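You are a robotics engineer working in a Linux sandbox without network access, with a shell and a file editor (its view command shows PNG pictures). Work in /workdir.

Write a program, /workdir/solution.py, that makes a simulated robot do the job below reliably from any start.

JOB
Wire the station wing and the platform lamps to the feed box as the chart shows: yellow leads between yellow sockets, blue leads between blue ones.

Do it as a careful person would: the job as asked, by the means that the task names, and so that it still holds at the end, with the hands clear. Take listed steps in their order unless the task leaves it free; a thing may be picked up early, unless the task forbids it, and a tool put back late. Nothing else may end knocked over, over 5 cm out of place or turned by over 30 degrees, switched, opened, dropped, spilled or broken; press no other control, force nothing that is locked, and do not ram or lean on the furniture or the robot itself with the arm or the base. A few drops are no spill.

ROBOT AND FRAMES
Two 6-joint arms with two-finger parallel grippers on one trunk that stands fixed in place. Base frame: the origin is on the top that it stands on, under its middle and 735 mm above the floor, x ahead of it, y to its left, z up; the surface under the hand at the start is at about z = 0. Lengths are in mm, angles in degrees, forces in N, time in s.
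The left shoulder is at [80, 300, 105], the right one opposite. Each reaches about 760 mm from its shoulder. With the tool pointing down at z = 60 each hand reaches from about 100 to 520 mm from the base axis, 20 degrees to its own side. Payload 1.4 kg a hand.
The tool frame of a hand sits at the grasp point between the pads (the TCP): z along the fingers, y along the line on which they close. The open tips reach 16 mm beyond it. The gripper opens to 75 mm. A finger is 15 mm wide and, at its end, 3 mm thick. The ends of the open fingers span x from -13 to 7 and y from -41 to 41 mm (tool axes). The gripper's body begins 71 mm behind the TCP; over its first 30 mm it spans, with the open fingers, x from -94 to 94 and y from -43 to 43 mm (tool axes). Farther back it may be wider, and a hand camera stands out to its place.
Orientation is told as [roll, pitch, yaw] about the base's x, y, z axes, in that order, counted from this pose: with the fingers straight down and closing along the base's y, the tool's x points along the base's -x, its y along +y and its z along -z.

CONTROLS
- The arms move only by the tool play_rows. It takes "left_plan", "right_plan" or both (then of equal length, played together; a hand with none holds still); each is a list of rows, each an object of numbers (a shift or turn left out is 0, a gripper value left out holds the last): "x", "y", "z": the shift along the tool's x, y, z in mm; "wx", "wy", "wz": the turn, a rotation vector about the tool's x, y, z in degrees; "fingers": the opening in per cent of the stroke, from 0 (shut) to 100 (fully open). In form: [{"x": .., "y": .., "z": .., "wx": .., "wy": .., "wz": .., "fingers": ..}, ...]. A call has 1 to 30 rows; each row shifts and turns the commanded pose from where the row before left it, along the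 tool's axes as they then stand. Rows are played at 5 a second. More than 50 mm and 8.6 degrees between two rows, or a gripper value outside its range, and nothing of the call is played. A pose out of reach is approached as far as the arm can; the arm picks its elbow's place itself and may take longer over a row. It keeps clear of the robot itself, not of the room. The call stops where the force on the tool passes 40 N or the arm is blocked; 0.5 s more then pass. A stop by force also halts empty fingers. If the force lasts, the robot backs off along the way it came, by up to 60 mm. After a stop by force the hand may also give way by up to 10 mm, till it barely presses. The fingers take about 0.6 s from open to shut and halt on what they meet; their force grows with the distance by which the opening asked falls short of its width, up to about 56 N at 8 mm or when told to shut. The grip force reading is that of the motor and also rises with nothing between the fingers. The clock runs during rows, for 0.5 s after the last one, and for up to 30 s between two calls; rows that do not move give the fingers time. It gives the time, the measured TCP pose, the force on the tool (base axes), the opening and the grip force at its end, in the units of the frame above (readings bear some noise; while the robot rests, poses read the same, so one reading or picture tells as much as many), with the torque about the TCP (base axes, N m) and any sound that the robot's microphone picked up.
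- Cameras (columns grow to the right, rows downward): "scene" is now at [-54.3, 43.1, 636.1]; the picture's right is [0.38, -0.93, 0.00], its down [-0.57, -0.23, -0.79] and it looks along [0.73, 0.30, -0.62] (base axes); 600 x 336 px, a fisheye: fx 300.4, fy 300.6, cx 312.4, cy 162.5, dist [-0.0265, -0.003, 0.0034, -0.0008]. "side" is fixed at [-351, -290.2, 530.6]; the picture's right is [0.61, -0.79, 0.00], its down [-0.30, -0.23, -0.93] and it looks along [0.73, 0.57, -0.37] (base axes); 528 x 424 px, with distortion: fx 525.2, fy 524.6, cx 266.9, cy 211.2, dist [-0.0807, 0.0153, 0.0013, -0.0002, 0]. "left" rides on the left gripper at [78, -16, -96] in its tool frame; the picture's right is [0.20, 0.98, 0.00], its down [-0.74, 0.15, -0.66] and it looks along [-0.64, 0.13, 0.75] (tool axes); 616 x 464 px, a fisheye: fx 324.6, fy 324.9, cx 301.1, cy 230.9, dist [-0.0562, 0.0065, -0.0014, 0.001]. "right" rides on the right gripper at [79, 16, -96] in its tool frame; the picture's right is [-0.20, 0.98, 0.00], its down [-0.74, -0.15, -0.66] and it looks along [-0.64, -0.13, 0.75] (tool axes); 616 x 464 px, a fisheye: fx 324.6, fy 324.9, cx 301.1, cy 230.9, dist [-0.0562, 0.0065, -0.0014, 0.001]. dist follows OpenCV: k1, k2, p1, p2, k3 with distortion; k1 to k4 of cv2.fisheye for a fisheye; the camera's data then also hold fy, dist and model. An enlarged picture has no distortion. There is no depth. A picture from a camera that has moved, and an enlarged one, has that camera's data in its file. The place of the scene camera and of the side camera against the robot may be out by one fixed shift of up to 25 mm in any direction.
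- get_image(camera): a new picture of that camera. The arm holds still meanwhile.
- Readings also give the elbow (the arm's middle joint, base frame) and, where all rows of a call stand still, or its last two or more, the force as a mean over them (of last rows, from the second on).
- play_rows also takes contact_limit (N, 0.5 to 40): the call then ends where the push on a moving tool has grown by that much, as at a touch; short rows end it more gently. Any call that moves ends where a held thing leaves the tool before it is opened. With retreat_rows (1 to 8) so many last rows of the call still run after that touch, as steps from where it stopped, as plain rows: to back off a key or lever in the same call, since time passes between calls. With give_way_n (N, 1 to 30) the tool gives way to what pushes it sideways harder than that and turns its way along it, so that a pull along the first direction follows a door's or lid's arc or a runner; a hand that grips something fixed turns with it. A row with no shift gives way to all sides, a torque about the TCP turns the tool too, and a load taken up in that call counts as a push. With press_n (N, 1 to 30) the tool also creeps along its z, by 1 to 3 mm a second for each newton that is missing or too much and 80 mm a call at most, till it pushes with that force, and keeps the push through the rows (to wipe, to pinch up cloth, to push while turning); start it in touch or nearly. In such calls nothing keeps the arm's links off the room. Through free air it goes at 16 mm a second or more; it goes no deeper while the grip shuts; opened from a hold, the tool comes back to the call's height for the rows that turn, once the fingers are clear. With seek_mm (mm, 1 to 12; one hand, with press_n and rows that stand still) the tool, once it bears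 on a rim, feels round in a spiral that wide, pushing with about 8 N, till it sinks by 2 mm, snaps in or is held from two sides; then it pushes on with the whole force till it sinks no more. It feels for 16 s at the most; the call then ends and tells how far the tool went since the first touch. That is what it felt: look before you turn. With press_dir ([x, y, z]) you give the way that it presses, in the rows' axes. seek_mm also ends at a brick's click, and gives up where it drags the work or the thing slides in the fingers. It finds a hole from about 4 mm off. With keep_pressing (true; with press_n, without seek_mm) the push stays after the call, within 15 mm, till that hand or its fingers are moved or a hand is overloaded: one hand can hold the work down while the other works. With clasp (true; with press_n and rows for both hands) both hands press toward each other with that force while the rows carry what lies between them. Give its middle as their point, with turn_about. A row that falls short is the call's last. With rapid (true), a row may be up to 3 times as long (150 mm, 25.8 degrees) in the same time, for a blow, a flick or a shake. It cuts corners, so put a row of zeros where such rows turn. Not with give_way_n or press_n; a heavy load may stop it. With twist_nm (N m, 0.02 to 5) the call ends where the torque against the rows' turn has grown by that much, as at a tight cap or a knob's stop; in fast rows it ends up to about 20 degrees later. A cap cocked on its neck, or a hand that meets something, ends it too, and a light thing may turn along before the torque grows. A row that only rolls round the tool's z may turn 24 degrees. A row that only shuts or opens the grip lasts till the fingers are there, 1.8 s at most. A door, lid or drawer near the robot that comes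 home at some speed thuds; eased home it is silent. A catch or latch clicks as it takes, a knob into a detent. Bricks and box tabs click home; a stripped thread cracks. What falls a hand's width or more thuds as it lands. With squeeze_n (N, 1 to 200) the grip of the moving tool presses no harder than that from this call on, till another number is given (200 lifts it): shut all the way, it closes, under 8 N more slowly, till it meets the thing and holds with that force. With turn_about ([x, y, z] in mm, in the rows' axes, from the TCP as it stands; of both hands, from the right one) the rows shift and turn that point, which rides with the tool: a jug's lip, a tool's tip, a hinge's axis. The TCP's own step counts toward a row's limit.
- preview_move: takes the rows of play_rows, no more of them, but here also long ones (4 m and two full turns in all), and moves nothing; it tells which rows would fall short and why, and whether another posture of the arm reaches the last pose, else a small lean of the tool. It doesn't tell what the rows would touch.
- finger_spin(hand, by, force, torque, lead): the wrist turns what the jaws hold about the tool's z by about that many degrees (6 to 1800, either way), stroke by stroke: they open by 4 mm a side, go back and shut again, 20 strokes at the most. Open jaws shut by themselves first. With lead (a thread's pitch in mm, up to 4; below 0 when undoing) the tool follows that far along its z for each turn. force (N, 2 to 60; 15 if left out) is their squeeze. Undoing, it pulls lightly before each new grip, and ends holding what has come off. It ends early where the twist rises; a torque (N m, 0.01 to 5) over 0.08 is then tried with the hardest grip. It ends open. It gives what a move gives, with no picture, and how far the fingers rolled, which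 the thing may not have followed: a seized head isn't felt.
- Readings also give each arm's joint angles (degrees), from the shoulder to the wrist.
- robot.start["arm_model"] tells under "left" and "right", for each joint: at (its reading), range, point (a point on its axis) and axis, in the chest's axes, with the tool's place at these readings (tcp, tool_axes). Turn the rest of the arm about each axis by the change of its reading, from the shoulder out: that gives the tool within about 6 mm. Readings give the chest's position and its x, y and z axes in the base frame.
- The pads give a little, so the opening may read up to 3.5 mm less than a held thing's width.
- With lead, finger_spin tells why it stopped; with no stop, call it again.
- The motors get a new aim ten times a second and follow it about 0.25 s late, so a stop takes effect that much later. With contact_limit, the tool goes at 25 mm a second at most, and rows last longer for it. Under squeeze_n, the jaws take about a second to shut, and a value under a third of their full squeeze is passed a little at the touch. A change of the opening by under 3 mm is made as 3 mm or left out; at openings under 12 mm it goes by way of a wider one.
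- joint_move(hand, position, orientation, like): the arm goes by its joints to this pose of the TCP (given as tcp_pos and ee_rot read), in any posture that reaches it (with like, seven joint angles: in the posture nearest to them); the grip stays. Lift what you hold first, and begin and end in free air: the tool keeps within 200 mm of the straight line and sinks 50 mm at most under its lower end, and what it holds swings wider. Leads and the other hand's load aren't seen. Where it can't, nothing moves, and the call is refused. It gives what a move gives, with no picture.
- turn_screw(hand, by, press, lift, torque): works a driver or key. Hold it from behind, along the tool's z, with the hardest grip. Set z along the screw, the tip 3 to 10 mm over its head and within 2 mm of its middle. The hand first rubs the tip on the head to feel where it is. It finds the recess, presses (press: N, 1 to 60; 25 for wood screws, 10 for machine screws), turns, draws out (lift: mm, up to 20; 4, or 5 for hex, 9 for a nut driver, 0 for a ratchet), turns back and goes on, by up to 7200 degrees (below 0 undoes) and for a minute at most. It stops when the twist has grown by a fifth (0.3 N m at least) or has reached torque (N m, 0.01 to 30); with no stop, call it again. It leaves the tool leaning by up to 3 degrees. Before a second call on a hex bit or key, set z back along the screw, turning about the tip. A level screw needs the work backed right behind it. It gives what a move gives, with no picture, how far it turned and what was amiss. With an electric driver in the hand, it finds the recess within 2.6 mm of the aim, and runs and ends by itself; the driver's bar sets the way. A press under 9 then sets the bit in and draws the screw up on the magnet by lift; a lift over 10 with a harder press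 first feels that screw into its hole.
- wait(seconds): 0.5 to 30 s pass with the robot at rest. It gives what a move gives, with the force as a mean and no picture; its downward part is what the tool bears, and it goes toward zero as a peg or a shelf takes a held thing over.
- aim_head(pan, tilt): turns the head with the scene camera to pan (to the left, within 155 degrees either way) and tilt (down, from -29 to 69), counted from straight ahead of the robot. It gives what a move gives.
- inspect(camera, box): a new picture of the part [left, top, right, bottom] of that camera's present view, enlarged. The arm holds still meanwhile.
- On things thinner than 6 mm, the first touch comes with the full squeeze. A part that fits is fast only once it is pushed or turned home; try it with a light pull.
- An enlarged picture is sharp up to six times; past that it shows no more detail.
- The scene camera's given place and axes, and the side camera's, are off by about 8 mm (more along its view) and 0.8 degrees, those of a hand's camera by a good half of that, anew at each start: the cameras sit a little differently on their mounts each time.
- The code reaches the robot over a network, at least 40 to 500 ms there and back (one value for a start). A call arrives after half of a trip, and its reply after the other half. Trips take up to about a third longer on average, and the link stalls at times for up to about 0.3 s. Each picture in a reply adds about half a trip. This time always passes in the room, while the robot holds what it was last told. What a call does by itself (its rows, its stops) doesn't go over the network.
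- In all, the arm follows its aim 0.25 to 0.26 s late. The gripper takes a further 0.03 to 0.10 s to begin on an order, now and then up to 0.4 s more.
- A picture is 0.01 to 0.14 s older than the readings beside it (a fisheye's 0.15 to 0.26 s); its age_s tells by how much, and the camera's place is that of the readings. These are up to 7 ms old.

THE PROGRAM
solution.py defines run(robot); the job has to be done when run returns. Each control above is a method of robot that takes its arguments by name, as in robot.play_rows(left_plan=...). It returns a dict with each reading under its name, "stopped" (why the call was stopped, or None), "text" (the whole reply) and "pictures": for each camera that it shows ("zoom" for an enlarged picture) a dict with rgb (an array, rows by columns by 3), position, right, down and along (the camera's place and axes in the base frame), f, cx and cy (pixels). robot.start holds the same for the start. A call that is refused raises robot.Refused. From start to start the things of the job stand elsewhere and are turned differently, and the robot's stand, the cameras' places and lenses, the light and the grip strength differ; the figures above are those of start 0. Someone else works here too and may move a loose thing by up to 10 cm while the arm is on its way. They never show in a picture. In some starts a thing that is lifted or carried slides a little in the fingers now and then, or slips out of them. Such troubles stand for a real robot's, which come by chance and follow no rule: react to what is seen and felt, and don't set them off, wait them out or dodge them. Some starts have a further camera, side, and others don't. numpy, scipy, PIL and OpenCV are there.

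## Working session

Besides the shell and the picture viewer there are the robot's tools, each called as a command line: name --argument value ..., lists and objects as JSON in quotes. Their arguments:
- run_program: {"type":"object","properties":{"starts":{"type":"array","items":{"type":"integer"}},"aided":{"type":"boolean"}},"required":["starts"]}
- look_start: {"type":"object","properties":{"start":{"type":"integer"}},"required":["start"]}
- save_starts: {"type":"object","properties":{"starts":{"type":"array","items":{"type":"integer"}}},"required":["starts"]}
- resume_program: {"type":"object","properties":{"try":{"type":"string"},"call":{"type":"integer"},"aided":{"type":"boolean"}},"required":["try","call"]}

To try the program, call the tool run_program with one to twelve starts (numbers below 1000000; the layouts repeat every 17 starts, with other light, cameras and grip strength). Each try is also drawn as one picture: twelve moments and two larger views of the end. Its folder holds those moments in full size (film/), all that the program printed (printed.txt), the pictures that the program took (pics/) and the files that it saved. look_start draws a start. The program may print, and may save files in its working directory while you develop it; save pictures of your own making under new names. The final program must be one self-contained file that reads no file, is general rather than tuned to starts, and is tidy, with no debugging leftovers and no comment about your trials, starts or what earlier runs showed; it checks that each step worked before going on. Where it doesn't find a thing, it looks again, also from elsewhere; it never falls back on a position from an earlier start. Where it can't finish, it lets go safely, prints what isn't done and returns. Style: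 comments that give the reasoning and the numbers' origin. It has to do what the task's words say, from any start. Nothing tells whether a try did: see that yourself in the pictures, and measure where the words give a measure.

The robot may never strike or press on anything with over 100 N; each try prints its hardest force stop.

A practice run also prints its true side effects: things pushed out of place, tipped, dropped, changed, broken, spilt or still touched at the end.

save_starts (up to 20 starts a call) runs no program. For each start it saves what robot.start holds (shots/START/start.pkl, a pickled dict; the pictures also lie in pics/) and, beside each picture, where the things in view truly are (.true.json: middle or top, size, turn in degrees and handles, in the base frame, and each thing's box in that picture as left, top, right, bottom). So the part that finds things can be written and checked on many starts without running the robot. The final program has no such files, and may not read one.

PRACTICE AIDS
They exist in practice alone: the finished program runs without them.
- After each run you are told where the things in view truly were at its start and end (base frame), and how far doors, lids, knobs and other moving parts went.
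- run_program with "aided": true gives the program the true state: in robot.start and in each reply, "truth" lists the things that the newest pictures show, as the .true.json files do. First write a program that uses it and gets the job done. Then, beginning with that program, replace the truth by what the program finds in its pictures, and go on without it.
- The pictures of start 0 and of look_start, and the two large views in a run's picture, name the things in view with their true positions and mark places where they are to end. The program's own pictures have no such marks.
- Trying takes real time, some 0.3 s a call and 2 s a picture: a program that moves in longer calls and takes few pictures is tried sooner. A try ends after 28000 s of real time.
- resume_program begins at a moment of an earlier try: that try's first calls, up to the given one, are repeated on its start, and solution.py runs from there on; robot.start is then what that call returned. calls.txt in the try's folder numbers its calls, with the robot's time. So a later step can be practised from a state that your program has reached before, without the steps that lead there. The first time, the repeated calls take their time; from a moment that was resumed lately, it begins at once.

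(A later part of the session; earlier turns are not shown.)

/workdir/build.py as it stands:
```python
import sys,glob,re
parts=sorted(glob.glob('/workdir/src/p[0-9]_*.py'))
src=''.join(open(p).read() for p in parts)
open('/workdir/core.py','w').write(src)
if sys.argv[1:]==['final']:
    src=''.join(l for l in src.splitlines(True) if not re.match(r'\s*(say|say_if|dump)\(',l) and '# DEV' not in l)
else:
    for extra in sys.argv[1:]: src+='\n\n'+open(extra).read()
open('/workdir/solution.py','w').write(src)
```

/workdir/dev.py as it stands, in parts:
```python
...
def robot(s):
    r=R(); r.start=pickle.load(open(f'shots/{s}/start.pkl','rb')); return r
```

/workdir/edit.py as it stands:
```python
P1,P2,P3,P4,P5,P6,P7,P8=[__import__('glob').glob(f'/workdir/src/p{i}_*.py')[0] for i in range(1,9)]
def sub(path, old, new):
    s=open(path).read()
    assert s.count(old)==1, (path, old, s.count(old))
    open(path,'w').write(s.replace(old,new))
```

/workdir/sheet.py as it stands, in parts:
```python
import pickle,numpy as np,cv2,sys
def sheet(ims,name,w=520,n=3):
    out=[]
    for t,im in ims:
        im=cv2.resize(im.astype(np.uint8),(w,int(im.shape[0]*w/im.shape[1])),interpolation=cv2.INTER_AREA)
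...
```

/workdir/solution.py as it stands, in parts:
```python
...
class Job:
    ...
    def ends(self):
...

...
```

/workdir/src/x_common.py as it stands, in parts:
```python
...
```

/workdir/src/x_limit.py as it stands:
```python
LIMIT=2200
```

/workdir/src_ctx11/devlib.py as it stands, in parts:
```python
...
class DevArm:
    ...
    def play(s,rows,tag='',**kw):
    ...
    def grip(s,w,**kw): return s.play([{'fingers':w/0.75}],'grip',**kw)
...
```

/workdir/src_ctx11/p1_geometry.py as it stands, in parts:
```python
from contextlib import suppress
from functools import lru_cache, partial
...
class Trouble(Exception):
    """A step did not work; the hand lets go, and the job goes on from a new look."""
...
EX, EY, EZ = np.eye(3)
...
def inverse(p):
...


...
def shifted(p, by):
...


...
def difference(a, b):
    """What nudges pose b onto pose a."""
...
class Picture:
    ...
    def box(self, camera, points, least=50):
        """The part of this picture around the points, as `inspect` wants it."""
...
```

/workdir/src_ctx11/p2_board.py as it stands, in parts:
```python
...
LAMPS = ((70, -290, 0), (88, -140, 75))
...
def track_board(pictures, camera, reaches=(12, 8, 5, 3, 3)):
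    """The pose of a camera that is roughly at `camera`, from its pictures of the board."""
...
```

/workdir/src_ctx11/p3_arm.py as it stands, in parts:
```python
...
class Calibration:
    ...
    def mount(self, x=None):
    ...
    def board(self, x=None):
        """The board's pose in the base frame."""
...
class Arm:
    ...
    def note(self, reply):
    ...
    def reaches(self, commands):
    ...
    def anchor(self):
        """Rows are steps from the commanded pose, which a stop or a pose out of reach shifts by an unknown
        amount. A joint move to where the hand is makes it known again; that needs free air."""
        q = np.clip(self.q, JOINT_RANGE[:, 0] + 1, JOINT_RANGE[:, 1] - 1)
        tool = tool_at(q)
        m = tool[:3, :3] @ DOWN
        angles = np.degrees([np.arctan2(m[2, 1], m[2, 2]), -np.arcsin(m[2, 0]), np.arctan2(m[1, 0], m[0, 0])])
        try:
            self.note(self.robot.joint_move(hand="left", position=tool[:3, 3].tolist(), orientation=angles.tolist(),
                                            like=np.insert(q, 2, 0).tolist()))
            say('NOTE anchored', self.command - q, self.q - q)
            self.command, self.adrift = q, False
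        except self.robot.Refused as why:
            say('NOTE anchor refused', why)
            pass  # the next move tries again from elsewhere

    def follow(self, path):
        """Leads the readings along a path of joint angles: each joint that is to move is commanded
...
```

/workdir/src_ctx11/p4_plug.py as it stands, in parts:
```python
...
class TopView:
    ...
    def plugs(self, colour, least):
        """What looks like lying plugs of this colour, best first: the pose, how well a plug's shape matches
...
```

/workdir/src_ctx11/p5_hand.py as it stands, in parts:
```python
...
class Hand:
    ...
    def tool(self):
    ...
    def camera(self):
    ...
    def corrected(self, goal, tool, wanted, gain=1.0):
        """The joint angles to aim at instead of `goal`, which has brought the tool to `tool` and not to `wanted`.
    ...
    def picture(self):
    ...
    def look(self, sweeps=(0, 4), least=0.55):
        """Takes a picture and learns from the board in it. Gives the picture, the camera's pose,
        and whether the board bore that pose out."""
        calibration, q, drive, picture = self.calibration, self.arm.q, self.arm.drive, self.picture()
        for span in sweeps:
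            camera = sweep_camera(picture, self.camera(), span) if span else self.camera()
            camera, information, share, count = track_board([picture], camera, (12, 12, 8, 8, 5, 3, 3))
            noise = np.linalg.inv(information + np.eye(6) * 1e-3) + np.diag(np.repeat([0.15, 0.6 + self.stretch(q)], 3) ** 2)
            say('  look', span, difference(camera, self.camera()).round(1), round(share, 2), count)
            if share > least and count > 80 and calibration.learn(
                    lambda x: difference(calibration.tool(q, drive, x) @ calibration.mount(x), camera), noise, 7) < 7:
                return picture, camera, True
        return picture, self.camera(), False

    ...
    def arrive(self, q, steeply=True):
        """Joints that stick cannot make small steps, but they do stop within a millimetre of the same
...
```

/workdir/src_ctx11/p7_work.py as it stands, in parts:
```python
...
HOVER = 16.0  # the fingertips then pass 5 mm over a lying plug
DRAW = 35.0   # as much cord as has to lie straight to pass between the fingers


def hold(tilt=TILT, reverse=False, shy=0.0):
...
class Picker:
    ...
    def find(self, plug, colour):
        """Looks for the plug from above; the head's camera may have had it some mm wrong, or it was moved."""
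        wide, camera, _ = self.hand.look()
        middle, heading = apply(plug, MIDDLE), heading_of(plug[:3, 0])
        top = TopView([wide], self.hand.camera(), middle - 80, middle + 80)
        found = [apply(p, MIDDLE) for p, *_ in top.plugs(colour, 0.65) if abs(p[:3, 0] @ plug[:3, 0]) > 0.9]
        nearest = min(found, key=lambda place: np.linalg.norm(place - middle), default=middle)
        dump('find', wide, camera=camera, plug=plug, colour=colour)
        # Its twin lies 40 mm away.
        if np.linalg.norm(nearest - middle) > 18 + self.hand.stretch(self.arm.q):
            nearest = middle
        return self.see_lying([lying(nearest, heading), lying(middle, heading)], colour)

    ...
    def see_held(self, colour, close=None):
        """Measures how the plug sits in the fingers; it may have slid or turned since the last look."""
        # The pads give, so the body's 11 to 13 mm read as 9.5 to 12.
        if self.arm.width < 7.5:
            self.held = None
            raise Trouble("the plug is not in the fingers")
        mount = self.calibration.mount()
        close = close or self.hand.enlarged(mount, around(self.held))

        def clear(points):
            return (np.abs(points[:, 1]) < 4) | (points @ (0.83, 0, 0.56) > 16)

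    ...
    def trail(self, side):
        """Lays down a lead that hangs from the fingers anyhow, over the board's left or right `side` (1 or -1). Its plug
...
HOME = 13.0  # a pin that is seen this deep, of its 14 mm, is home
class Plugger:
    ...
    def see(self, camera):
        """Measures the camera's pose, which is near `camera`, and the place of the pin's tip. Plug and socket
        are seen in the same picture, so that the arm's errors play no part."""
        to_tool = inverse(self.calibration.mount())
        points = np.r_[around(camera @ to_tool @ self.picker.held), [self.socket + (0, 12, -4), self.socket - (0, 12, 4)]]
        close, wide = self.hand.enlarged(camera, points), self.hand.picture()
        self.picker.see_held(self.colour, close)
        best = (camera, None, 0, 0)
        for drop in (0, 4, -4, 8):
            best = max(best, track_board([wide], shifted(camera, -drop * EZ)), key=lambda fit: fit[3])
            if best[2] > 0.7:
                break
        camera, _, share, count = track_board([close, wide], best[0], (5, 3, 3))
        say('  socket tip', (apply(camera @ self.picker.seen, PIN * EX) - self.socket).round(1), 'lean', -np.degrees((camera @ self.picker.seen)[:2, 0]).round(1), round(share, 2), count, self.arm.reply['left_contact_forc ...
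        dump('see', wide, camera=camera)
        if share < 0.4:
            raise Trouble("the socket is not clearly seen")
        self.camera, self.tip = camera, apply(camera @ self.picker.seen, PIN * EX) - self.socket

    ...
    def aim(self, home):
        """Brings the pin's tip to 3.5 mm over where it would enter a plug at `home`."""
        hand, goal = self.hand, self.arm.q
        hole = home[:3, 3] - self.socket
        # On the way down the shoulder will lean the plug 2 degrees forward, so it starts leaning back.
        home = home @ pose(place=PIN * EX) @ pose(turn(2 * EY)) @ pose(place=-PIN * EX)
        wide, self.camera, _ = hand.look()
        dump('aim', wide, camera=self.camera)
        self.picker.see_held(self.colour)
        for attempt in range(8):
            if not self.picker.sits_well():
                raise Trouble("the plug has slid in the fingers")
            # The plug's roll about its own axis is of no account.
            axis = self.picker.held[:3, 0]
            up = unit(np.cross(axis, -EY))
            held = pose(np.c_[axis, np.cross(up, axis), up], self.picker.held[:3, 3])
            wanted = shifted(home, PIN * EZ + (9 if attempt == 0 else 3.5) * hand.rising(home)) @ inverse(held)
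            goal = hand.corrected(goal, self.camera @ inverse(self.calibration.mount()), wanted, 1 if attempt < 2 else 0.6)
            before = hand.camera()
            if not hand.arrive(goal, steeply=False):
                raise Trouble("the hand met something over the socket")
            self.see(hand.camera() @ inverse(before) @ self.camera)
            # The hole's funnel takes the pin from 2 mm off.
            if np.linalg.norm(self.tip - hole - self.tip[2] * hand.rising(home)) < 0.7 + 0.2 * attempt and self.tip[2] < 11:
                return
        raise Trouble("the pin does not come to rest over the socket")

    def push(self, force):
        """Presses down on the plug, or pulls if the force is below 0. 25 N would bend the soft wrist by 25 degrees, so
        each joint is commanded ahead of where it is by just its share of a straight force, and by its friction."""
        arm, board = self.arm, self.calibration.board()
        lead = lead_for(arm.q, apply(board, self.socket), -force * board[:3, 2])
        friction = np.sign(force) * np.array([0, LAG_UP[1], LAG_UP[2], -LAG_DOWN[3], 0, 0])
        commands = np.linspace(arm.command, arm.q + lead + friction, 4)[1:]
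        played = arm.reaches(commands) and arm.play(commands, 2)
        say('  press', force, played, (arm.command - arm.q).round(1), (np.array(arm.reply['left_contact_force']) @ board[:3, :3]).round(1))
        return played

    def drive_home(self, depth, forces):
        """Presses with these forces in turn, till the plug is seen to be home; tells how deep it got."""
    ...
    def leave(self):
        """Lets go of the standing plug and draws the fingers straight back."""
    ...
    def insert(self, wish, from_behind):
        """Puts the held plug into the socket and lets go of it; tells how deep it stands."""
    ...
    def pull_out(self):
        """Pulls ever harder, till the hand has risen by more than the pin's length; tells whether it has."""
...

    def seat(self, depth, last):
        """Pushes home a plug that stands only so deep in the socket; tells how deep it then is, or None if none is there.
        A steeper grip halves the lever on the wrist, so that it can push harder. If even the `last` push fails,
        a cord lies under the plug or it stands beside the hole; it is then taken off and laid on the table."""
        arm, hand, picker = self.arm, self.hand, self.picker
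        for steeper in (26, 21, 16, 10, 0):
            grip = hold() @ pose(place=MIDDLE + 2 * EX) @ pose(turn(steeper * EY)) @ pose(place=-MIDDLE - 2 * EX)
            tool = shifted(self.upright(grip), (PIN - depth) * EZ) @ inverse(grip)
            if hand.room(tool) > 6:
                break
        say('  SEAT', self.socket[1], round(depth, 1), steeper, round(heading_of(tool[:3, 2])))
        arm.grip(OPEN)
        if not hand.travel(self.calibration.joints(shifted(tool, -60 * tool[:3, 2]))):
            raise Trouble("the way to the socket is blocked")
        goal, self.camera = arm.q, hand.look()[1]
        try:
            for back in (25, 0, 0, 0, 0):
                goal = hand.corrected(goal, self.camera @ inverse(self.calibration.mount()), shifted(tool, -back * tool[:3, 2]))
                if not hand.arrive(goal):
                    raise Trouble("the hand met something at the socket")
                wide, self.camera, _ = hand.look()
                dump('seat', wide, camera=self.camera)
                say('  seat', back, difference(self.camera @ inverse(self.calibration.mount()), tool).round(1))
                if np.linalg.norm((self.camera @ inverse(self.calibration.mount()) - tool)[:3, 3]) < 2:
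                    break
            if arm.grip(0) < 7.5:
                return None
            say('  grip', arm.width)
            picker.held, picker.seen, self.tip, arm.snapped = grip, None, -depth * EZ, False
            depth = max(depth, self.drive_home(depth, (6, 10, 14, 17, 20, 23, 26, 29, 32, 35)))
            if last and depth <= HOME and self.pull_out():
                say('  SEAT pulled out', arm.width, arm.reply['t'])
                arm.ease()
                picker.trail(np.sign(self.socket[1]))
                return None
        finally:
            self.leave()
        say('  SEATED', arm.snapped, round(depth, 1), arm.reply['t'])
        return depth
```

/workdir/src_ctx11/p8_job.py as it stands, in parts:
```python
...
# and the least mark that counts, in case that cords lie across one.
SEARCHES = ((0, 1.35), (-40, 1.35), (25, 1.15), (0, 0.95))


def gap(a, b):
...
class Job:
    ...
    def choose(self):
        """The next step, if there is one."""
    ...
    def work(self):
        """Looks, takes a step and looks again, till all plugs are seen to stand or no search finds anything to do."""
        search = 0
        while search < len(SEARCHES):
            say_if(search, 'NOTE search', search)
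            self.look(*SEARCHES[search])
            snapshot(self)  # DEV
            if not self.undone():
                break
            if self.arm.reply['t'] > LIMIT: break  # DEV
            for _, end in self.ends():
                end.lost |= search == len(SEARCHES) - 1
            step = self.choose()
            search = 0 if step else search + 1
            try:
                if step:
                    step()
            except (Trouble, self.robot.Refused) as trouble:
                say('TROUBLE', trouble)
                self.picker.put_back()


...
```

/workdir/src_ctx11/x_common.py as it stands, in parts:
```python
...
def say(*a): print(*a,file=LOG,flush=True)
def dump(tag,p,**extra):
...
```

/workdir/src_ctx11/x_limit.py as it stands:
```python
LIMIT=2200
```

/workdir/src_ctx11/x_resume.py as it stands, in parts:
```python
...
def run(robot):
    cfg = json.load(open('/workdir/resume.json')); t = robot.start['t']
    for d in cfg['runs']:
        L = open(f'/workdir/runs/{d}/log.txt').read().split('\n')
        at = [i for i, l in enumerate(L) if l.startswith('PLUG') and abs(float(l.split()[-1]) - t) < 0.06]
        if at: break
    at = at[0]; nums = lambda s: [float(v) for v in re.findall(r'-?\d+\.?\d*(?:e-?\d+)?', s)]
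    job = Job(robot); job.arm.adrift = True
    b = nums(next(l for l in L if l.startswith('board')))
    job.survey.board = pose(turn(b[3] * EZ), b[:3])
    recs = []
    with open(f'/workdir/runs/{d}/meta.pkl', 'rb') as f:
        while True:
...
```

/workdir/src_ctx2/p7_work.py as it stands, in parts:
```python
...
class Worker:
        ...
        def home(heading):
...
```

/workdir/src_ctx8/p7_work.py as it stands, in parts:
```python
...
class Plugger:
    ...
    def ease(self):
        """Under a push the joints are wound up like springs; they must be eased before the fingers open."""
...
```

```bash
cd /workdir; cat > /tmp/e.py <<'EOF'
import sys; sys.path.insert(0,'/workdir')
from edit import *
P7='/workdir/src/p7_work.py'; PX='/workdir/src/p7_xcord.py'
s=open(P1).read()
open(P1,'w').write('''"""Wires the station wing and the platform lamps to the feed box.

The chart joins the STATION WING box to the feed box's WING pair, and the PLATFORM box to its LAMPS pair,
yellow to yellow and blue to blue: four leads, eight plugs. The left arm does the work.

The head's camera finds the board and the loose plugs. The arm's readings are some degrees out, so the hand's
camera calibrates it against the board, and every grasp and every aim at a socket is steered by pictures.
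A plug is picked off the table, measured in the fingers, turned upright and pressed in till it is seen to be
home. After each step the arm is parked and the head looks at everything anew, so that a lead that was moved,
a plug that slipped or one that is not quite home is simply dealt with in a later step.
"""

'''+s)
# leftovers of the final build
sub(P3,'''        try:
            self.note(self.robot.joint_move(hand="left", position=tool[:3, 3].tolist(), orientation=angles.tolist(),
                                            like=np.insert(q, 2, 0).tolist()))
            say('NOTE anchored', self.command - q, self.q - q)
            self.command, self.adrift = q, False
        except self.robot.Refused as why:
            say('NOTE anchor refused', why)
            pass  # the next move tries again from elsewhere
''','''        say('NOTE anchoring', self.command - q)
        with suppress(self.robot.Refused):  # the next move then tries again from elsewhere
            self.note(self.robot.joint_move(hand="left", position=tool[:3, 3].tolist(), orientation=angles.tolist(),
                                            like=np.insert(q, 2, 0).tolist()))
            self.command, self.adrift = q, False
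''')
sub(P3,'from contextlib','from contextlib') if False else None
sub(P7,'''        wide, camera, _ = self.hand.look()
        middle, heading''','''        wide = self.hand.look()[0]
        middle, heading''')
sub(P7,"dump('find', wide, camera=camera, plug=plug, colour=colour)","dump('find', wide, camera=self.hand.camera(), plug=plug, colour=colour)")
sub(P7,'''        wide, self.camera, _ = hand.look()
        dump('aim', wide, camera=self.camera)
''','''        self.camera = hand.look()[1]
        dump('aim', LAST[0], camera=self.camera)
''')
sub(P7,'''                wide, self.camera, _ = hand.look()
                dump('seat', wide, camera=self.camera)
''','''                self.camera = hand.look()[1]
                dump('seat', LAST[0], camera=self.camera)
''')
sub(P5,'''self.arm.drive, self.picture()
        for span in sweeps:''','''self.arm.drive, self.picture()
        LAST[0] = picture  # DEV
        for span in sweeps:''')
sub(P7,"camera, _, share, count = track_board([close, wide], best[0], (5, 3, 3))","camera, _, share, _ = track_board([close, wide], best[0], (5, 3, 3))")
sub(P7,"round(share, 2), count, self.arm.reply['left_contact_force'])","round(share, 2), self.arm.reply['left_contact_force'])")
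sub(P7,'''        played = arm.reaches(commands) and arm.play(commands, 2)
        say('  press', force, played, (arm.command - arm.q).round(1), (np.array(arm.reply['left_contact_force']) @ board[:3, :3]).round(1))
        return played
''','''        say('  press', force, (arm.command - arm.q).round(1), (np.array(arm.reply['left_contact_force']) @ board[:3, :3]).round(1))
        return arm.reaches(commands) and arm.play(commands, 2)
''')
# seat: split into getting hold and pushing
sub(P7,'''    def seat(self, depth, last):
        """Pushes home a plug that stands only so deep in the socket; tells how deep it then is, or None if none is there.
        A steeper grip halves the lever on the wrist, so that it can push harder. If even the `last` push fails,
        a cord lies under the plug or it stands beside the hole; it is then taken off and laid on the table."""
        arm, hand, picker = self.arm, self.hand, self.picker
        for steeper''','''    def take_hold(self, depth):
        """Grips a plug that stands so deep in the socket; tells whether one is there.
        A steeper grip than the first halves the lever on the wrist, so that it can push harder."""
        arm, hand = self.arm, self.hand
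        for steeper''')
s=open(P7).read(); i=s.index("        try:\n            for back in (25, 0, 0, 0, 0):")
s=s[:i]+'''        for back in (25, 0, 0, 0, 0):
            goal = hand.corrected(goal, self.camera @ inverse(self.calibration.mount()), shifted(tool, -back * tool[:3, 2]))
            if not hand.arrive(goal):
                self.leave()
                raise Trouble("the hand met something at the socket")
            self.camera = hand.look()[1]
            dump('seat', LAST[0], camera=self.camera)
            say('  seat', back, difference(self.camera @ inverse(self.calibration.mount()), tool).round(1))
            if np.linalg.norm((self.camera @ inverse(self.calibration.mount()) - tool)[:3, 3]) < 2:
                break
        self.picker.held, self.picker.seen, self.tip, arm.snapped = grip, None, -depth * EZ, False
        return arm.grip(0) > THINNEST

    def seat(self, depth, last):
        """Pushes home a plug that stands only so deep in the socket; tells how deep it then is, or None if none is there.
        If even the `last` push fails, a cord lies under the plug or it stands beside the hole; it is then taken off
        and laid on the table."""
        depth = max(depth, self.drive_home(depth, (6, 10, 14, 17, 20, 23, 26, 29, 32, 35))) if self.take_hold(depth) else None
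        say('  SEATED', self.arm.snapped, depth, self.arm.width, self.arm.reply['t'])
        if last and depth is not None and depth <= HOME and self.pull_out():
            say('  SEAT pulled out', self.arm.width, self.arm.reply['t'])
            self.arm.ease()
            self.picker.trail(np.sign(self.socket[1]))
            return None
        self.leave()
        return depth
'''
open(P7,'w').write(s)
sub(P7,'''DRAW = 35.0   # as much cord as has to lie straight to pass between the fingers
''','''DRAW = 35.0   # as much cord as has to lie straight to pass between the fingers
THINNEST = 7.5  # the pads give, so a plug's 11 to 13 mm read as 9.5 to 12; less is its cord, or nothing
''')
sub(P7,'''        # The pads give, so the body's 11 to 13 mm read as 9.5 to 12.
        if self.arm.width < 7.5:''','''        if self.arm.width < THINNEST:''')
sub(P8,'''SEARCHES = ((0, 1.35), (-40, 1.35), (25, 1.15), (0, 0.95))
''','''SEARCHES = ((0, 1.35), (-40, 1.35), (25, 1.15), (0, 0.95))
PATIENCE = 3000  # seconds after which no new step is begun: three times what eight plugs take
''')
sub(P8,'''            if self.arm.reply['t'] > LIMIT: break  # DEV
''','')
sub(P8,'''            step = self.choose()
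''','''            step = self.choose() if self.arm.reply["t"] < PATIENCE else None
''')
sub(P8,'''                say('TROUBLE', trouble)
''','''                say('TROUBLE', trouble)
                print("Trying anew:", trouble)
''')
EOF
python3 /tmp/e.py && echo "LAST=[None]" >> src/x_common.py && echo "PATIENCE=2200" > src/x_limit.py && sed -i 's/end.before = TopView(\[p\], r\[.camera.\], \*Survey.AREA); end.lost = end.depth == 0/end.before = TopView([p], r["camera"], *Survey.AREA); end.lost = end.depth == 0; end.reached = True/' src/x_resume.py && grep -n "end.before" src/x_resume.py; python3 callat.py 039_start143; tail -30 runs/039_start143/log.txt | cut -c1-150; python3 callat.py 031_start144; grep -n "SEAT" runs/031_start144/log.txt runs/031_start147/log.txt runs/039_start143/log.txt runs/039_start136/log.txt
```

```text
48:            end.before = TopView([p], r["camera"], *Survey.AREA); end.lost = end.depth == 0; end.reached = True
['17'] PLUG yellow PLATFORM [-75. -15.   5.] 118 (5, False, 0) 4.7 32.0
['71'] PLUG blue STATION WING [-85.  86.   6.] -103 (15, False, 0) 12.1 107.5
['127'] PLUG fetch blue STATION WING False 186.7
['164'] PLUG yellow PLATFORM [ -53. -166.    6.] -146 (-15, False, 0) 7.8 243.4
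['233'] PLUG blue STATION WING [-163.   32.    6.] -111 (15, False, 0) 9.2 340.3
['297'] PLUG blue PLATFORM [-183.  -42.    6.] 56 (34.0, False, 0) 18.1 430.7
['357'] PLUG yellow STATION WING [-194.   78.    6.] -110 (34.0, False, 0) 18.0 504.2
['410'] PLUG blue LAMPS [-210.  -20.    5.] 115 (15, False, 0) 20.0 568.9
['485'] PLUG yellow LAMPS [-112.  -33.    6.] 118 (15, False, 0) 13.9 662.1
['534'] PLUG yellow LAMPS [-88.   6.   5.] 86 (15, False, 0) 4.2 731.4
['599'] PLUG yellow WING [-230.   93.    6.] -125 (34.0, False, 0) 20.0 817.9
['659'] PLUG blue WING [-104.   48.    5.] -98 (34.0, False, 0) 15.8 890.6
    ~ 1018.6 5 [ 46.  34.  76.  54. 112.  41.] [ 0.  12.6  8.8 10.9 -8.9 -0.7] 
  press 35 True [ 0.  12.6  8.8 10.9 -8.9 -0.7] [-1.1  0.  39.3]
  held [32. 15. -5.] [-6.  -0.9 -2.7] 0.47 10.3 new
   # 183 held
  socket tip [ 0.1  0.4 -4.2] lean [ 9.4 -1.1] 0.81 404 [-0.6, 0.1, 39.3]
   # 184 see
    ~ 1022.8 6 [ 46.  33.  75.  52. 112.  41.] [0.1 1.  0.3 1.3 0.  0. ] 
    ~ 1026.0 7 [ 48.  30.  72.  60. 113.  44.] [ 0.3 -2.1 -0.9  1.1  1.1  0.3] 
  SEATED False 7 1026.0
    ~ 1030.9 21 [  1. -36.  76.  25.  91.  -0.] [-0.9 -0.3 -0.2 -1.4 -1.9 -0.6] 
   # 185 survey
TRUTH [('b', [-1.0, -107.0, 61.0])]
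  STANDS 231.8 0.77
NOTE search 1
    ~ 1035.3 8 [-38. -34.  74.  26.  92.  -2.] [-2.4  0.3 -0.2 -2.1 -3.   1.5] 
NOTE anchored [-2.4   0.31 -0.19 -2.11 -3.04  1.54] [-0.13 -0.02  0.07 -0.17 -0.08  0.25]
   # 186 survey
TRUTH [('b', [-1.0, -107.0, 61.0])]
  STANDS 231.8 0.77
NOTE search 2
    ~ 1041.5 12 [ 26. -37.  75.  25.  87.   1.] [-0.1  0.5  0.4 -1.2  1.3 -0.4] 
   # 187 survey
TRUTH [('b', [-1.0, -107.0, 61.0])]
  STANDS 231.8 0.77
NOTE search 3
    ~ 1045.5 6 [ -0. -34.  74.  25.  92.  -2.] [-0.1  0.5 -0.3  1.4 -1.3  0.6] 
   # 188 survey
TRUTH [('b', [-1.0, -107.0, 61.0])]
  STANDS 231.8 0.76
FINAL [('Sb', 14.1), ('Wb', 7.0), ('Lb', 13.5), ('Pb', 13.8), ('Sy', 14.2), ('Wy', 14.0), ('Ly', 13.7), ('Py', 14.0)]
['17'] PLUG yellow PLATFORM [-54. -60.   5.] 85 (15, False, 0) 12.0 27.6
['87'] PLUG blue STATION WING [-76.  55.   6.] -92 (5, False, 0) 18.3 124.1
['163'] PLUG yellow STATION WING [-154.  159.    6.] -70 (5, False, 0) 18.6 238.8
['205'] PLUG blue PLATFORM [-186.  -41.    5.] 87 (5, True, 0) 18.5 307.7
['237'] PLUG blue PLATFORM [-170.  -41.    5.] 102 (34.0, False, 0) 20.0 357.4
['288'] PLUG yellow STATION WING [-190.   62.    6.] -68 (15, False, 0) 17.0 429.9
['350'] PLUG yellow WING [-199.  126.    6.] -124 (5, False, 0) 20.0 515.3
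['391'] PLUG yellow WING [-261.  160.    5.] -159 (15, False, 0) 20.0 579.4
['461'] PLUG blue WING [-117.   54.    6.] -88 (15, False, 0) 20.0 674.2
['502'] PLUG blue WING [-87.  20.   6.] -81 (15, False, 0) 20.0 737.0
['569'] PLUG blue LAMPS [-222.  -41.    6.] 120 (34.0, False, 0) 20.0 832.9
['736'] PLUG yellow LAMPS [-94. -57.   5.] 85 (34.0, False, -2) 20.0 1048.0
runs/031_start144/log.txt:785:  SEAT 60.95 12.6 26 0
runs/031_start144/log.txt:853:  SEATED False 12.6 990.4
runs/031_start144/log.txt:859:  SEAT 60.95 12.6 26 0
runs/031_start144/log.txt:899:  SEATED False 12.6 1044.3
runs/031_start147/log.txt:737:  SEAT 60.95 11.9 26 0
runs/031_start147/log.txt:793:  SEATED True 12 854.9
runs/031_start147/log.txt:799:  SEAT 60.95 12 26 0
runs/031_start147/log.txt:867:  SEATED False 12.6 922.5
runs/039_start143/log.txt:903:  SEAT -94.95 7 26 0
runs/039_start143/log.txt:941:  SEATED False 7 981.1
runs/039_start143/log.txt:946:  SEAT -94.95 7 26 0
runs/039_start143/log.txt:984:  SEATED False 7 1026.0
runs/039_start136/log.txt:637:  SEAT 60.95 7 26 0
runs/039_start136/log.txt:676:  SEATED False 7 646.8
runs/039_start136/log.txt:684:  SEAT 60.95 7 26 0
runs/039_start136/log.txt:722:  SEATED False 7 689.0
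```

```bash
cd /workdir; python3 - <<'EOF'
from edit import sub
sub('src/x_resume.py',"if l.startswith('PLUG') and abs(float(l.split()[-1]) - t) < 0.06]","if l.startswith('PLUG') and abs(float(l.split()[-1]) - t) < 0.06] or [i for i, l in enumerate(L) if l.startswith(f'    ~ {t} ')]")
import json
json.dump({"runs":["031_start144","039_start143"],"steps":3,"code":"for lead,end in job.ends():\n    if lead.colour=='blue' and end.pair=='LAMPS' and job.arm.reply['t']>1040: end.depth,end.pushes,end.reached=12.6,1,True"},open('resume.json','w'))
EOF
sed -n 941,946p runs/039_start143/log.txt | cut -c1-120; grep -n " 98[5-7]\.[0-9] s" runs/039_start143/calls.txt | cut -c1-80
python3 build.py final; python3 -m py_compile solution.py; python3 - <<'EOF'
import ast,builtins
src=open('/workdir/solution.py').read(); tree=ast.parse(src)
glob={n.id for n in ast.walk(tree) if isinstance(n,ast.Name) and isinstance(n.ctx,ast.Store)}|{n.name for n in ast.walk(tree) if isinstance(n,(ast.FunctionDef,ast.ClassDef))}|{a.arg for n in ast.walk(tree) if isinstance(n,ast.arguments) for a in n.args+n.kwonlyargs+[x for x in (n.vararg,n.kwarg) if x]}|{(a.asname or a.name) for n in ast.walk(tree) if isinstance(n,(ast.Import,ast.ImportFrom)) for a in n.names}|{n.name for n in ast.walk(tree) if isinstance(n,ast.ExceptHandler)}
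loads={n.id for n in ast.walk(tree) if isinstance(n,ast.Name) and isinstance(n.ctx,ast.Load)}
print('undefined',loads-glob-set(dir(builtins)))
attrs={n.attr for n in ast.walk(tree) if isinstance(n,ast.Attribute) and isinstance(n.ctx,ast.Load)}
print('unused global/func',glob-loads-attrs)
print('unused attrs',{n.attr for n in ast.walk(tree) if isinstance(n,ast.Attribute) and isinstance(n.ctx,ast.Store)}-attrs)
for f in ast.walk(tree):
    if isinstance(f,ast.FunctionDef):
        st={n.id for n in ast.walk(f) if isinstance(n,ast.Name) and isinstance(n.ctx,ast.Store)}|{a.arg for a in f.args.args}
        ld={n.id for n in ast.walk(f) if isinstance(n,ast.Name) and isinstance(n.ctx,ast.Load)}
        if st-ld-{'_','self'}: print(f.name,st-ld-{'_','self'})
print(len(src.splitlines()),max(map(len,src.splitlines())))
EOF
```

```text
  SEATED False 7 981.1
    ~ 986.0 21 [  1. -36.  76.  25.  91.  -0.] [-1.2 -0.2 -0.4 -1.3 -2.1 -0.4] 
   # 180 survey
TRUTH [('b', [0.0, -107.0, 63.0])]
  STANDS 231.8 0.73
  SEAT -94.95 7 26 0
737:737 986.0 s play_rows
738:738 986.1 s get_image
739:739 986.4 s inspect
740:740 986.6 s inspect
741:741 986.9 s inspect
742:742 987.2 s inspect
743:743 987.9 s inspect
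undefined set()
unused global/func {None, 'run', '_', 'GREEN', '__init__'}
unused attrs set()
1867 133
```

```bash
cd /workdir; python3 build.py src/x_common.py src/x_limit.py src/x_resume.py; python3 -m py_compile solution.py
```

```text
(no output)
```

resume_program --try "031_start144" --call 736

```text
start 144: the program ran to its end; ended at 1257 s after 140 calls; force stops 0; side effects: none; picture: runs/040_start144/film.png
truly, at the start (base frame, mm): yellow lead middle [539.0, 557.0, 2.0]; yellow plug middle [456.0, 427.0, 6.0], turned 155.0 degrees; yellow plug middle [492.0, 410.0, 6.0], turned 155.0 degrees; yellow lead middle [280.0, 104.0, 2.0]; yellow plug middle [385.0, 218.0, 6.0], turned 130.0 degrees; yellow plug middle [411.0, 188.0, 6.0], turned 130.0 degrees; blue lead middle [571.0, 401.0, 2.0]; blue plug middle [446.0, 310.0, 6.0], turned 133.0 degrees; blue plug middle [473.0, 281.0, 6.0], turned 133.0 degrees; blue lead middle [203.0, 208.0, 2.0]; blue plug middle [304.0, 325.0, 6.0], turned 132.0 degrees; blue plug middle [331.0, 295.0, 6.0], turned 132.0 degrees; scatter jar middle [543.0, -168.0, 396.0], turned -147.0 degrees; wiring chart middle [648.0, 31.0, 133.0], turned -135.0 degrees; model goods van middle [556.0, -153.0, 527.0], turned 43.0 degrees; scatter jar middle [618.0, -93.0, 396.0], turned -138.0 degrees
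truly, at the end (base frame, mm): yellow lead middle [498.0, 304.0, 50.0]; yellow plug middle [445.0, 147.0, 52.0], turned -95.0 degrees; yellow plug middle [652.0, 354.0, 52.0], turned 54.0 degrees; yellow lead middle [277.0, 59.0, 29.0]; yellow plug middle [385.0, 218.0, 6.0], turned 130.0 degrees; yellow plug middle [349.0, 50.0, 52.0], turned -135.0 degrees; blue lead middle [492.0, 295.0, 46.0]; blue plug middle [421.0, 123.0, 52.0], turned 88.0 degrees; blue plug middle [628.0, 330.0, 52.0], turned 51.0 degrees; blue lead middle [354.0, 153.0, 35.0]; blue plug middle [465.0, 248.0, 8.0], turned -104.0 degrees; blue plug middle [325.0, 26.0, 52.0], turned -137.0 degrees; scatter jar middle [543.0, -168.0, 396.0], turned -147.0 degrees; model goods van middle [556.0, -153.0, 527.0], turned 43.0 degrees; scatter jar middle [618.0, -93.0, 396.0], turned -138.0 degrees
Trying anew: the plug has slid in the fingers
Trying anew: the plug is not clearly seen
```

```bash
cd /workdir; grep -v '^    ~\|   #\|  look\|  survey\|option' runs/040_start144/log.txt | cut -c1-170 | head -90
```

```text
NOTE anchoring [0. 0. 0. 0. 0. 0.]
  SEAT 60.95 12.6 26 0
  seat 25 [  0.3  -0.4   0.1 -12.3   0.1  24.3]
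  seat 0 [-0.2  0.1 -0.1 -0.3 -0.6 -0.8]
  press 6 [ 0.4  1.4  0.6 -1.2  1.   0.7] [-1.4 -0.   4.9]
  held [-3. 27.  2.] [-2.  -1.   3.2] 0.46 11.2 new
  socket tip [ -1.   -0.4 -10.5] lean [-0.9  1.6] 0.78 [1.9, 0.7, 12.0]
  press 10 [0.1 2.8 2.2 0.8 1.  0. ] [ 0.8  1.8 12. ]
  press 14 [ 0.1  4.3  2.7  2.7  1.7 -0.1] [-0.1 -0.2 14.8]
  press 17 [ 0.   5.5  3.7  4.2  2.4 -0.1] [-0.4 -0.1 16.8]
  press 20 [ 0.1  6.5  4.5  5.   3.1 -0. ] [-2.8 -1.5 19.7]
  press 23 [ 0.   7.4  5.   6.3  3.6 -0.2] [-0.2  0.2 23.7]
  press 26 [ 0.   8.   5.7  7.7  4.2 -0.1] [-1.7  0.  25.4]
  press 29 [-0.   9.3  6.6  8.5  4.8 -0. ] [-0.5  0.9 29.9]
  press 32 [ 0.  10.3  7.3  9.6  5.3 -0.1] [-1.1 -1.5 33.3]
  press 35 [ 0.1 11.2  8.1 10.7  5.9  0. ] [-0.9 -0.5 34.5]
  held [23. 31. -7.] [-3.5 -1.2  5.8] 0.49 10.6 new
  socket tip [ -0.8   0.5 -11.5] lean [-5.5 -0.6] 0.77 [-1.2, 0.1, 37.7]
  SEATED False 12.6 10.6 1092.6
  press -4 [0.1 1.4 0.8 0.3 0.7 0.1] [-1.4 -2.9  5.1]
  press -7 [ 0.1 -2.1 -1.5 -0.3 -0.6  0.1] [-0.5 -0.7 -4.9]
  press -10 [ 0.  -3.3 -2.2 -1.5 -1.3  0. ] [-0.4 -0.5 -6.8]
  press -13 [-0.1 -4.2 -3.  -2.6 -1.9  0. ] [ -0.7   0.6 -10.7]
  press -16 [-0.1 -5.1 -3.7 -3.8 -2.5 -0. ] [ -1.   -1.3 -12.1]
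  HEARD ['heard: pop'] 1107.8
  SEAT pulled out 10.3 1107.8
PLUG blue LAMPS [-134.  -27.    6.] -159 (15, False, 0) 8.2 1131.3
  lying [-136.2  -27.9    9.4] -163 [-8. 16.] 0.72 (0, 6, 0, 0)
  lying [-135.2  -27.9    9.2] -163 [-7. 16.] 0.69 (30, -12, 0, 0)
  hover 1.1 -1.1 1.0
  landed [ 0.29 -1.3  -0.28] [0.7, 0.6, 1.6]
  grip 10.1 1157.8
  held [-0. -7. -0.] [-1.1 -1.4  2.9] 0.51 10.1 new
  bend 0
  REGRIP at [-170.   20.    6.] 171
  down 1.8811336715080067 [-0.9, -1.5, 4.9]
  pivoted [0.64 0.65 0.16 0.31 2.15] -1.2 10.8 [-4.4, 0.8, 1.6]
  grip 11.9 1183.5
  held [-3. -6.  0.] [-1.2 -1.4  1.7] 0.85 11.9 new
  SOCKET 60.95 0
  held [-3. -6. -0.] [-1.1 -1.3  1.6] 0.74 11.9 kept
TROUBLE the plug has slid in the fingers
  STANDS 60.95 0.0
  STANDS -60.95 0.69
PLUG blue LAMPS [-56.  28.   6.] -114 (-25, False, 2) 12.2 1220.7
  lying [-57.   27.2   8.5] -114 [-10.   6.] 0.4 (30, -12, 0, 0)
  lying [-61.   18.8   5.2] -114 [-1.  4.] 0.29 (30, -12, 0, 0)
TROUBLE the plug is not clearly seen
  STANDS 60.95 0.0
  STANDS -60.95 0.69
NOTE unseen blue LAMPS
FINAL [('Sb', 13.8), ('Wb', 13.8), ('Pb', 13.8), ('Lb', 0.0), ('Sy', 13.8), ('Wy', 13.8), ('Py', 13.8), ('Ly', 0.0)]
```

View /workdir/runs/040_start144/film.png

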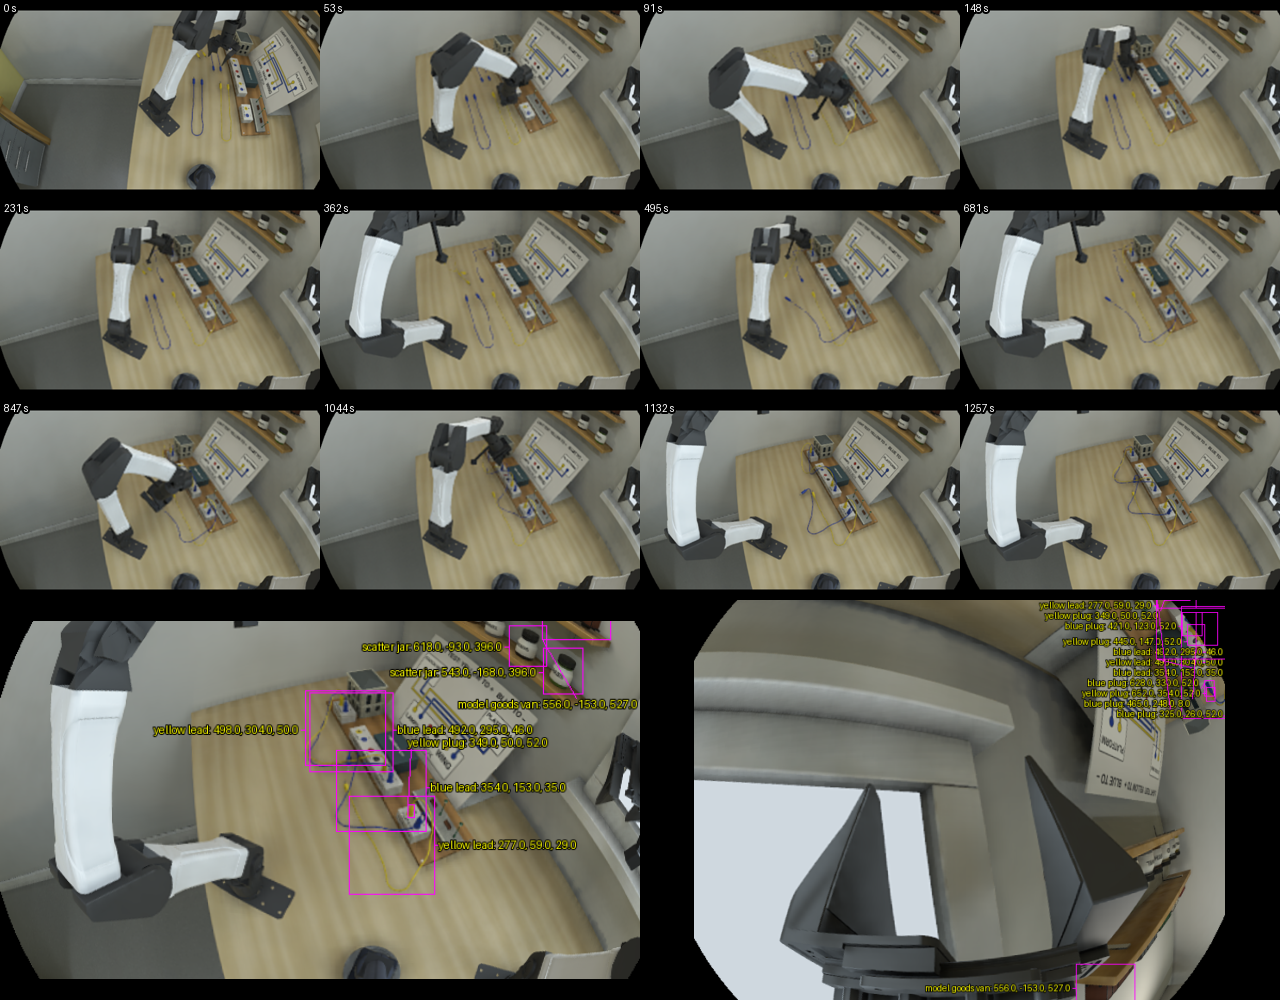

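```bash
cd /workdir; grep -n '   #' runs/040_start144/log.txt | awk '{printf "%s:%s ", $3,$4}'; sed -n '/SOCKET/,/^PLUG/p' runs/040_start144/log.txt | cut -c1-150 | head -30; cat ds.py | head -20
```

```text
1:survey 2:seat 3:seat 4:held 5:see 6:held 7:see 8:lifted 9:laid 10:survey 11:find 12:lying 13:lying 14:held 15:held 16:aim 17:held 18:survey 19:find 20:lying 21:lying 22:survey   SOCKET 60.95 0
    ~ 1193.9 16 [-18.   1. 101.  41.  41. -50.] [-0.2 -1.5  1.5 -2.5 -1.4 -0.3] 
    ~ 1196.0 7 [ -3.  16. 104.  14.  51. -34.] [ 0.3  0.8  0.7 -1.6  0.9  1. ] 
  look 0 [ 0.1 -0.1  0.1 -0.1  0.3  0. ] 0.82 274
   # 16 aim
  held [-3. -6. -0.] [-1.1 -1.3  1.6] 0.74 11.9 kept
   # 17 held
TROUBLE the plug has slid in the fingers
    ~ 1203.7 18 [ 12.  42.  78.  83. 111. -39.] [ 0.1  1.2 -0.6  2.6  1.8 -0.6] 
    ~ 1205.0 3 [ 11.  43.  81.  79. 111. -39.] [-0.4  1.2  1.1 -0.8  1.4  0.8] 
    ~ 1207.0 6 [ 12.  43.  81.  78. 111. -39.] [ 0.3  1.3  0.7 -0.4  1.5  1. ] 
    ~ 1208.8 5 [ 12.  45.  81.  78. 112. -38.] [ 0.1  2.4  0.7 -0.5  0.7  0.6] 
    ~ 1209.9 2 [ 12.  44.  81.  79. 111. -39.] [ 0.1  0.2  0.  -0.1  0.   0.1] 
    ~ 1212.9 5 [ 12.  43.  81.  79. 112. -39.] [ 0.1 -1.9  0.2 -0.2 -0.   0.1] 
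    ~ 1214.7 5 [ 11.  39.  79.  84. 112. -39.] [-0.3 -1.9 -0.9  1.5  1.1 -0.6] 
    ~ 1220.7 26 [ -2. -36.  74.  25.  89.   0.] [ 1.1 -0.  -0.1 -1.3  0.   0.5] 
   # 18 survey
  STANDS 60.95 0.0
  STANDS -60.95 0.69
  survey blue [0.74 0.2 ] [1.35 1.21 0.81 0.6 ] [-56.   27.    5.6] -110
  survey blue [0.61 0.28] [1.01 1.09 0.76 0.67] [-67.   24.    5.6] 160
  survey yellow [0.82 0.42] [1.57 1.42 1.08 0.91] [-95.  -54.    5.6] 90
  survey yellow [0.52 0.02] [0.92 1.01 0.36 0.45] [-86.  -44.    5.6] 50
    option blue LAMPS [-56.  28.   6.] -114 49 204.0 (-25, False, 2) 12.2
PLUG blue LAMPS [-56.  28.   6.] -114 (-25, False, 2) 12.2 1220.7
import sys,glob,cv2
from sheet import sheet
# ds.py W N run:start:id,id ...
w,n=int(sys.argv[1]),int(sys.argv[2]); ims=[]
for a in sys.argv[3:]:
    run,s,ids=a.split(':')
    for i in ids.split(','):
        for f in sorted(glob.glob(f'runs/{run}_start{s}/d{int(i):03d}_*.jpg')): ims.append((s+' '+f.split('/')[-1][1:-4],cv2.imread(f)[...,::-1]))
sheet(ims,'v/a.png',w,n)
```

```bash
cd /workdir; python3 ds.py 520 3 040:144:10,12,15,16,17,18,19,20,22
```

```text
(no output)
```

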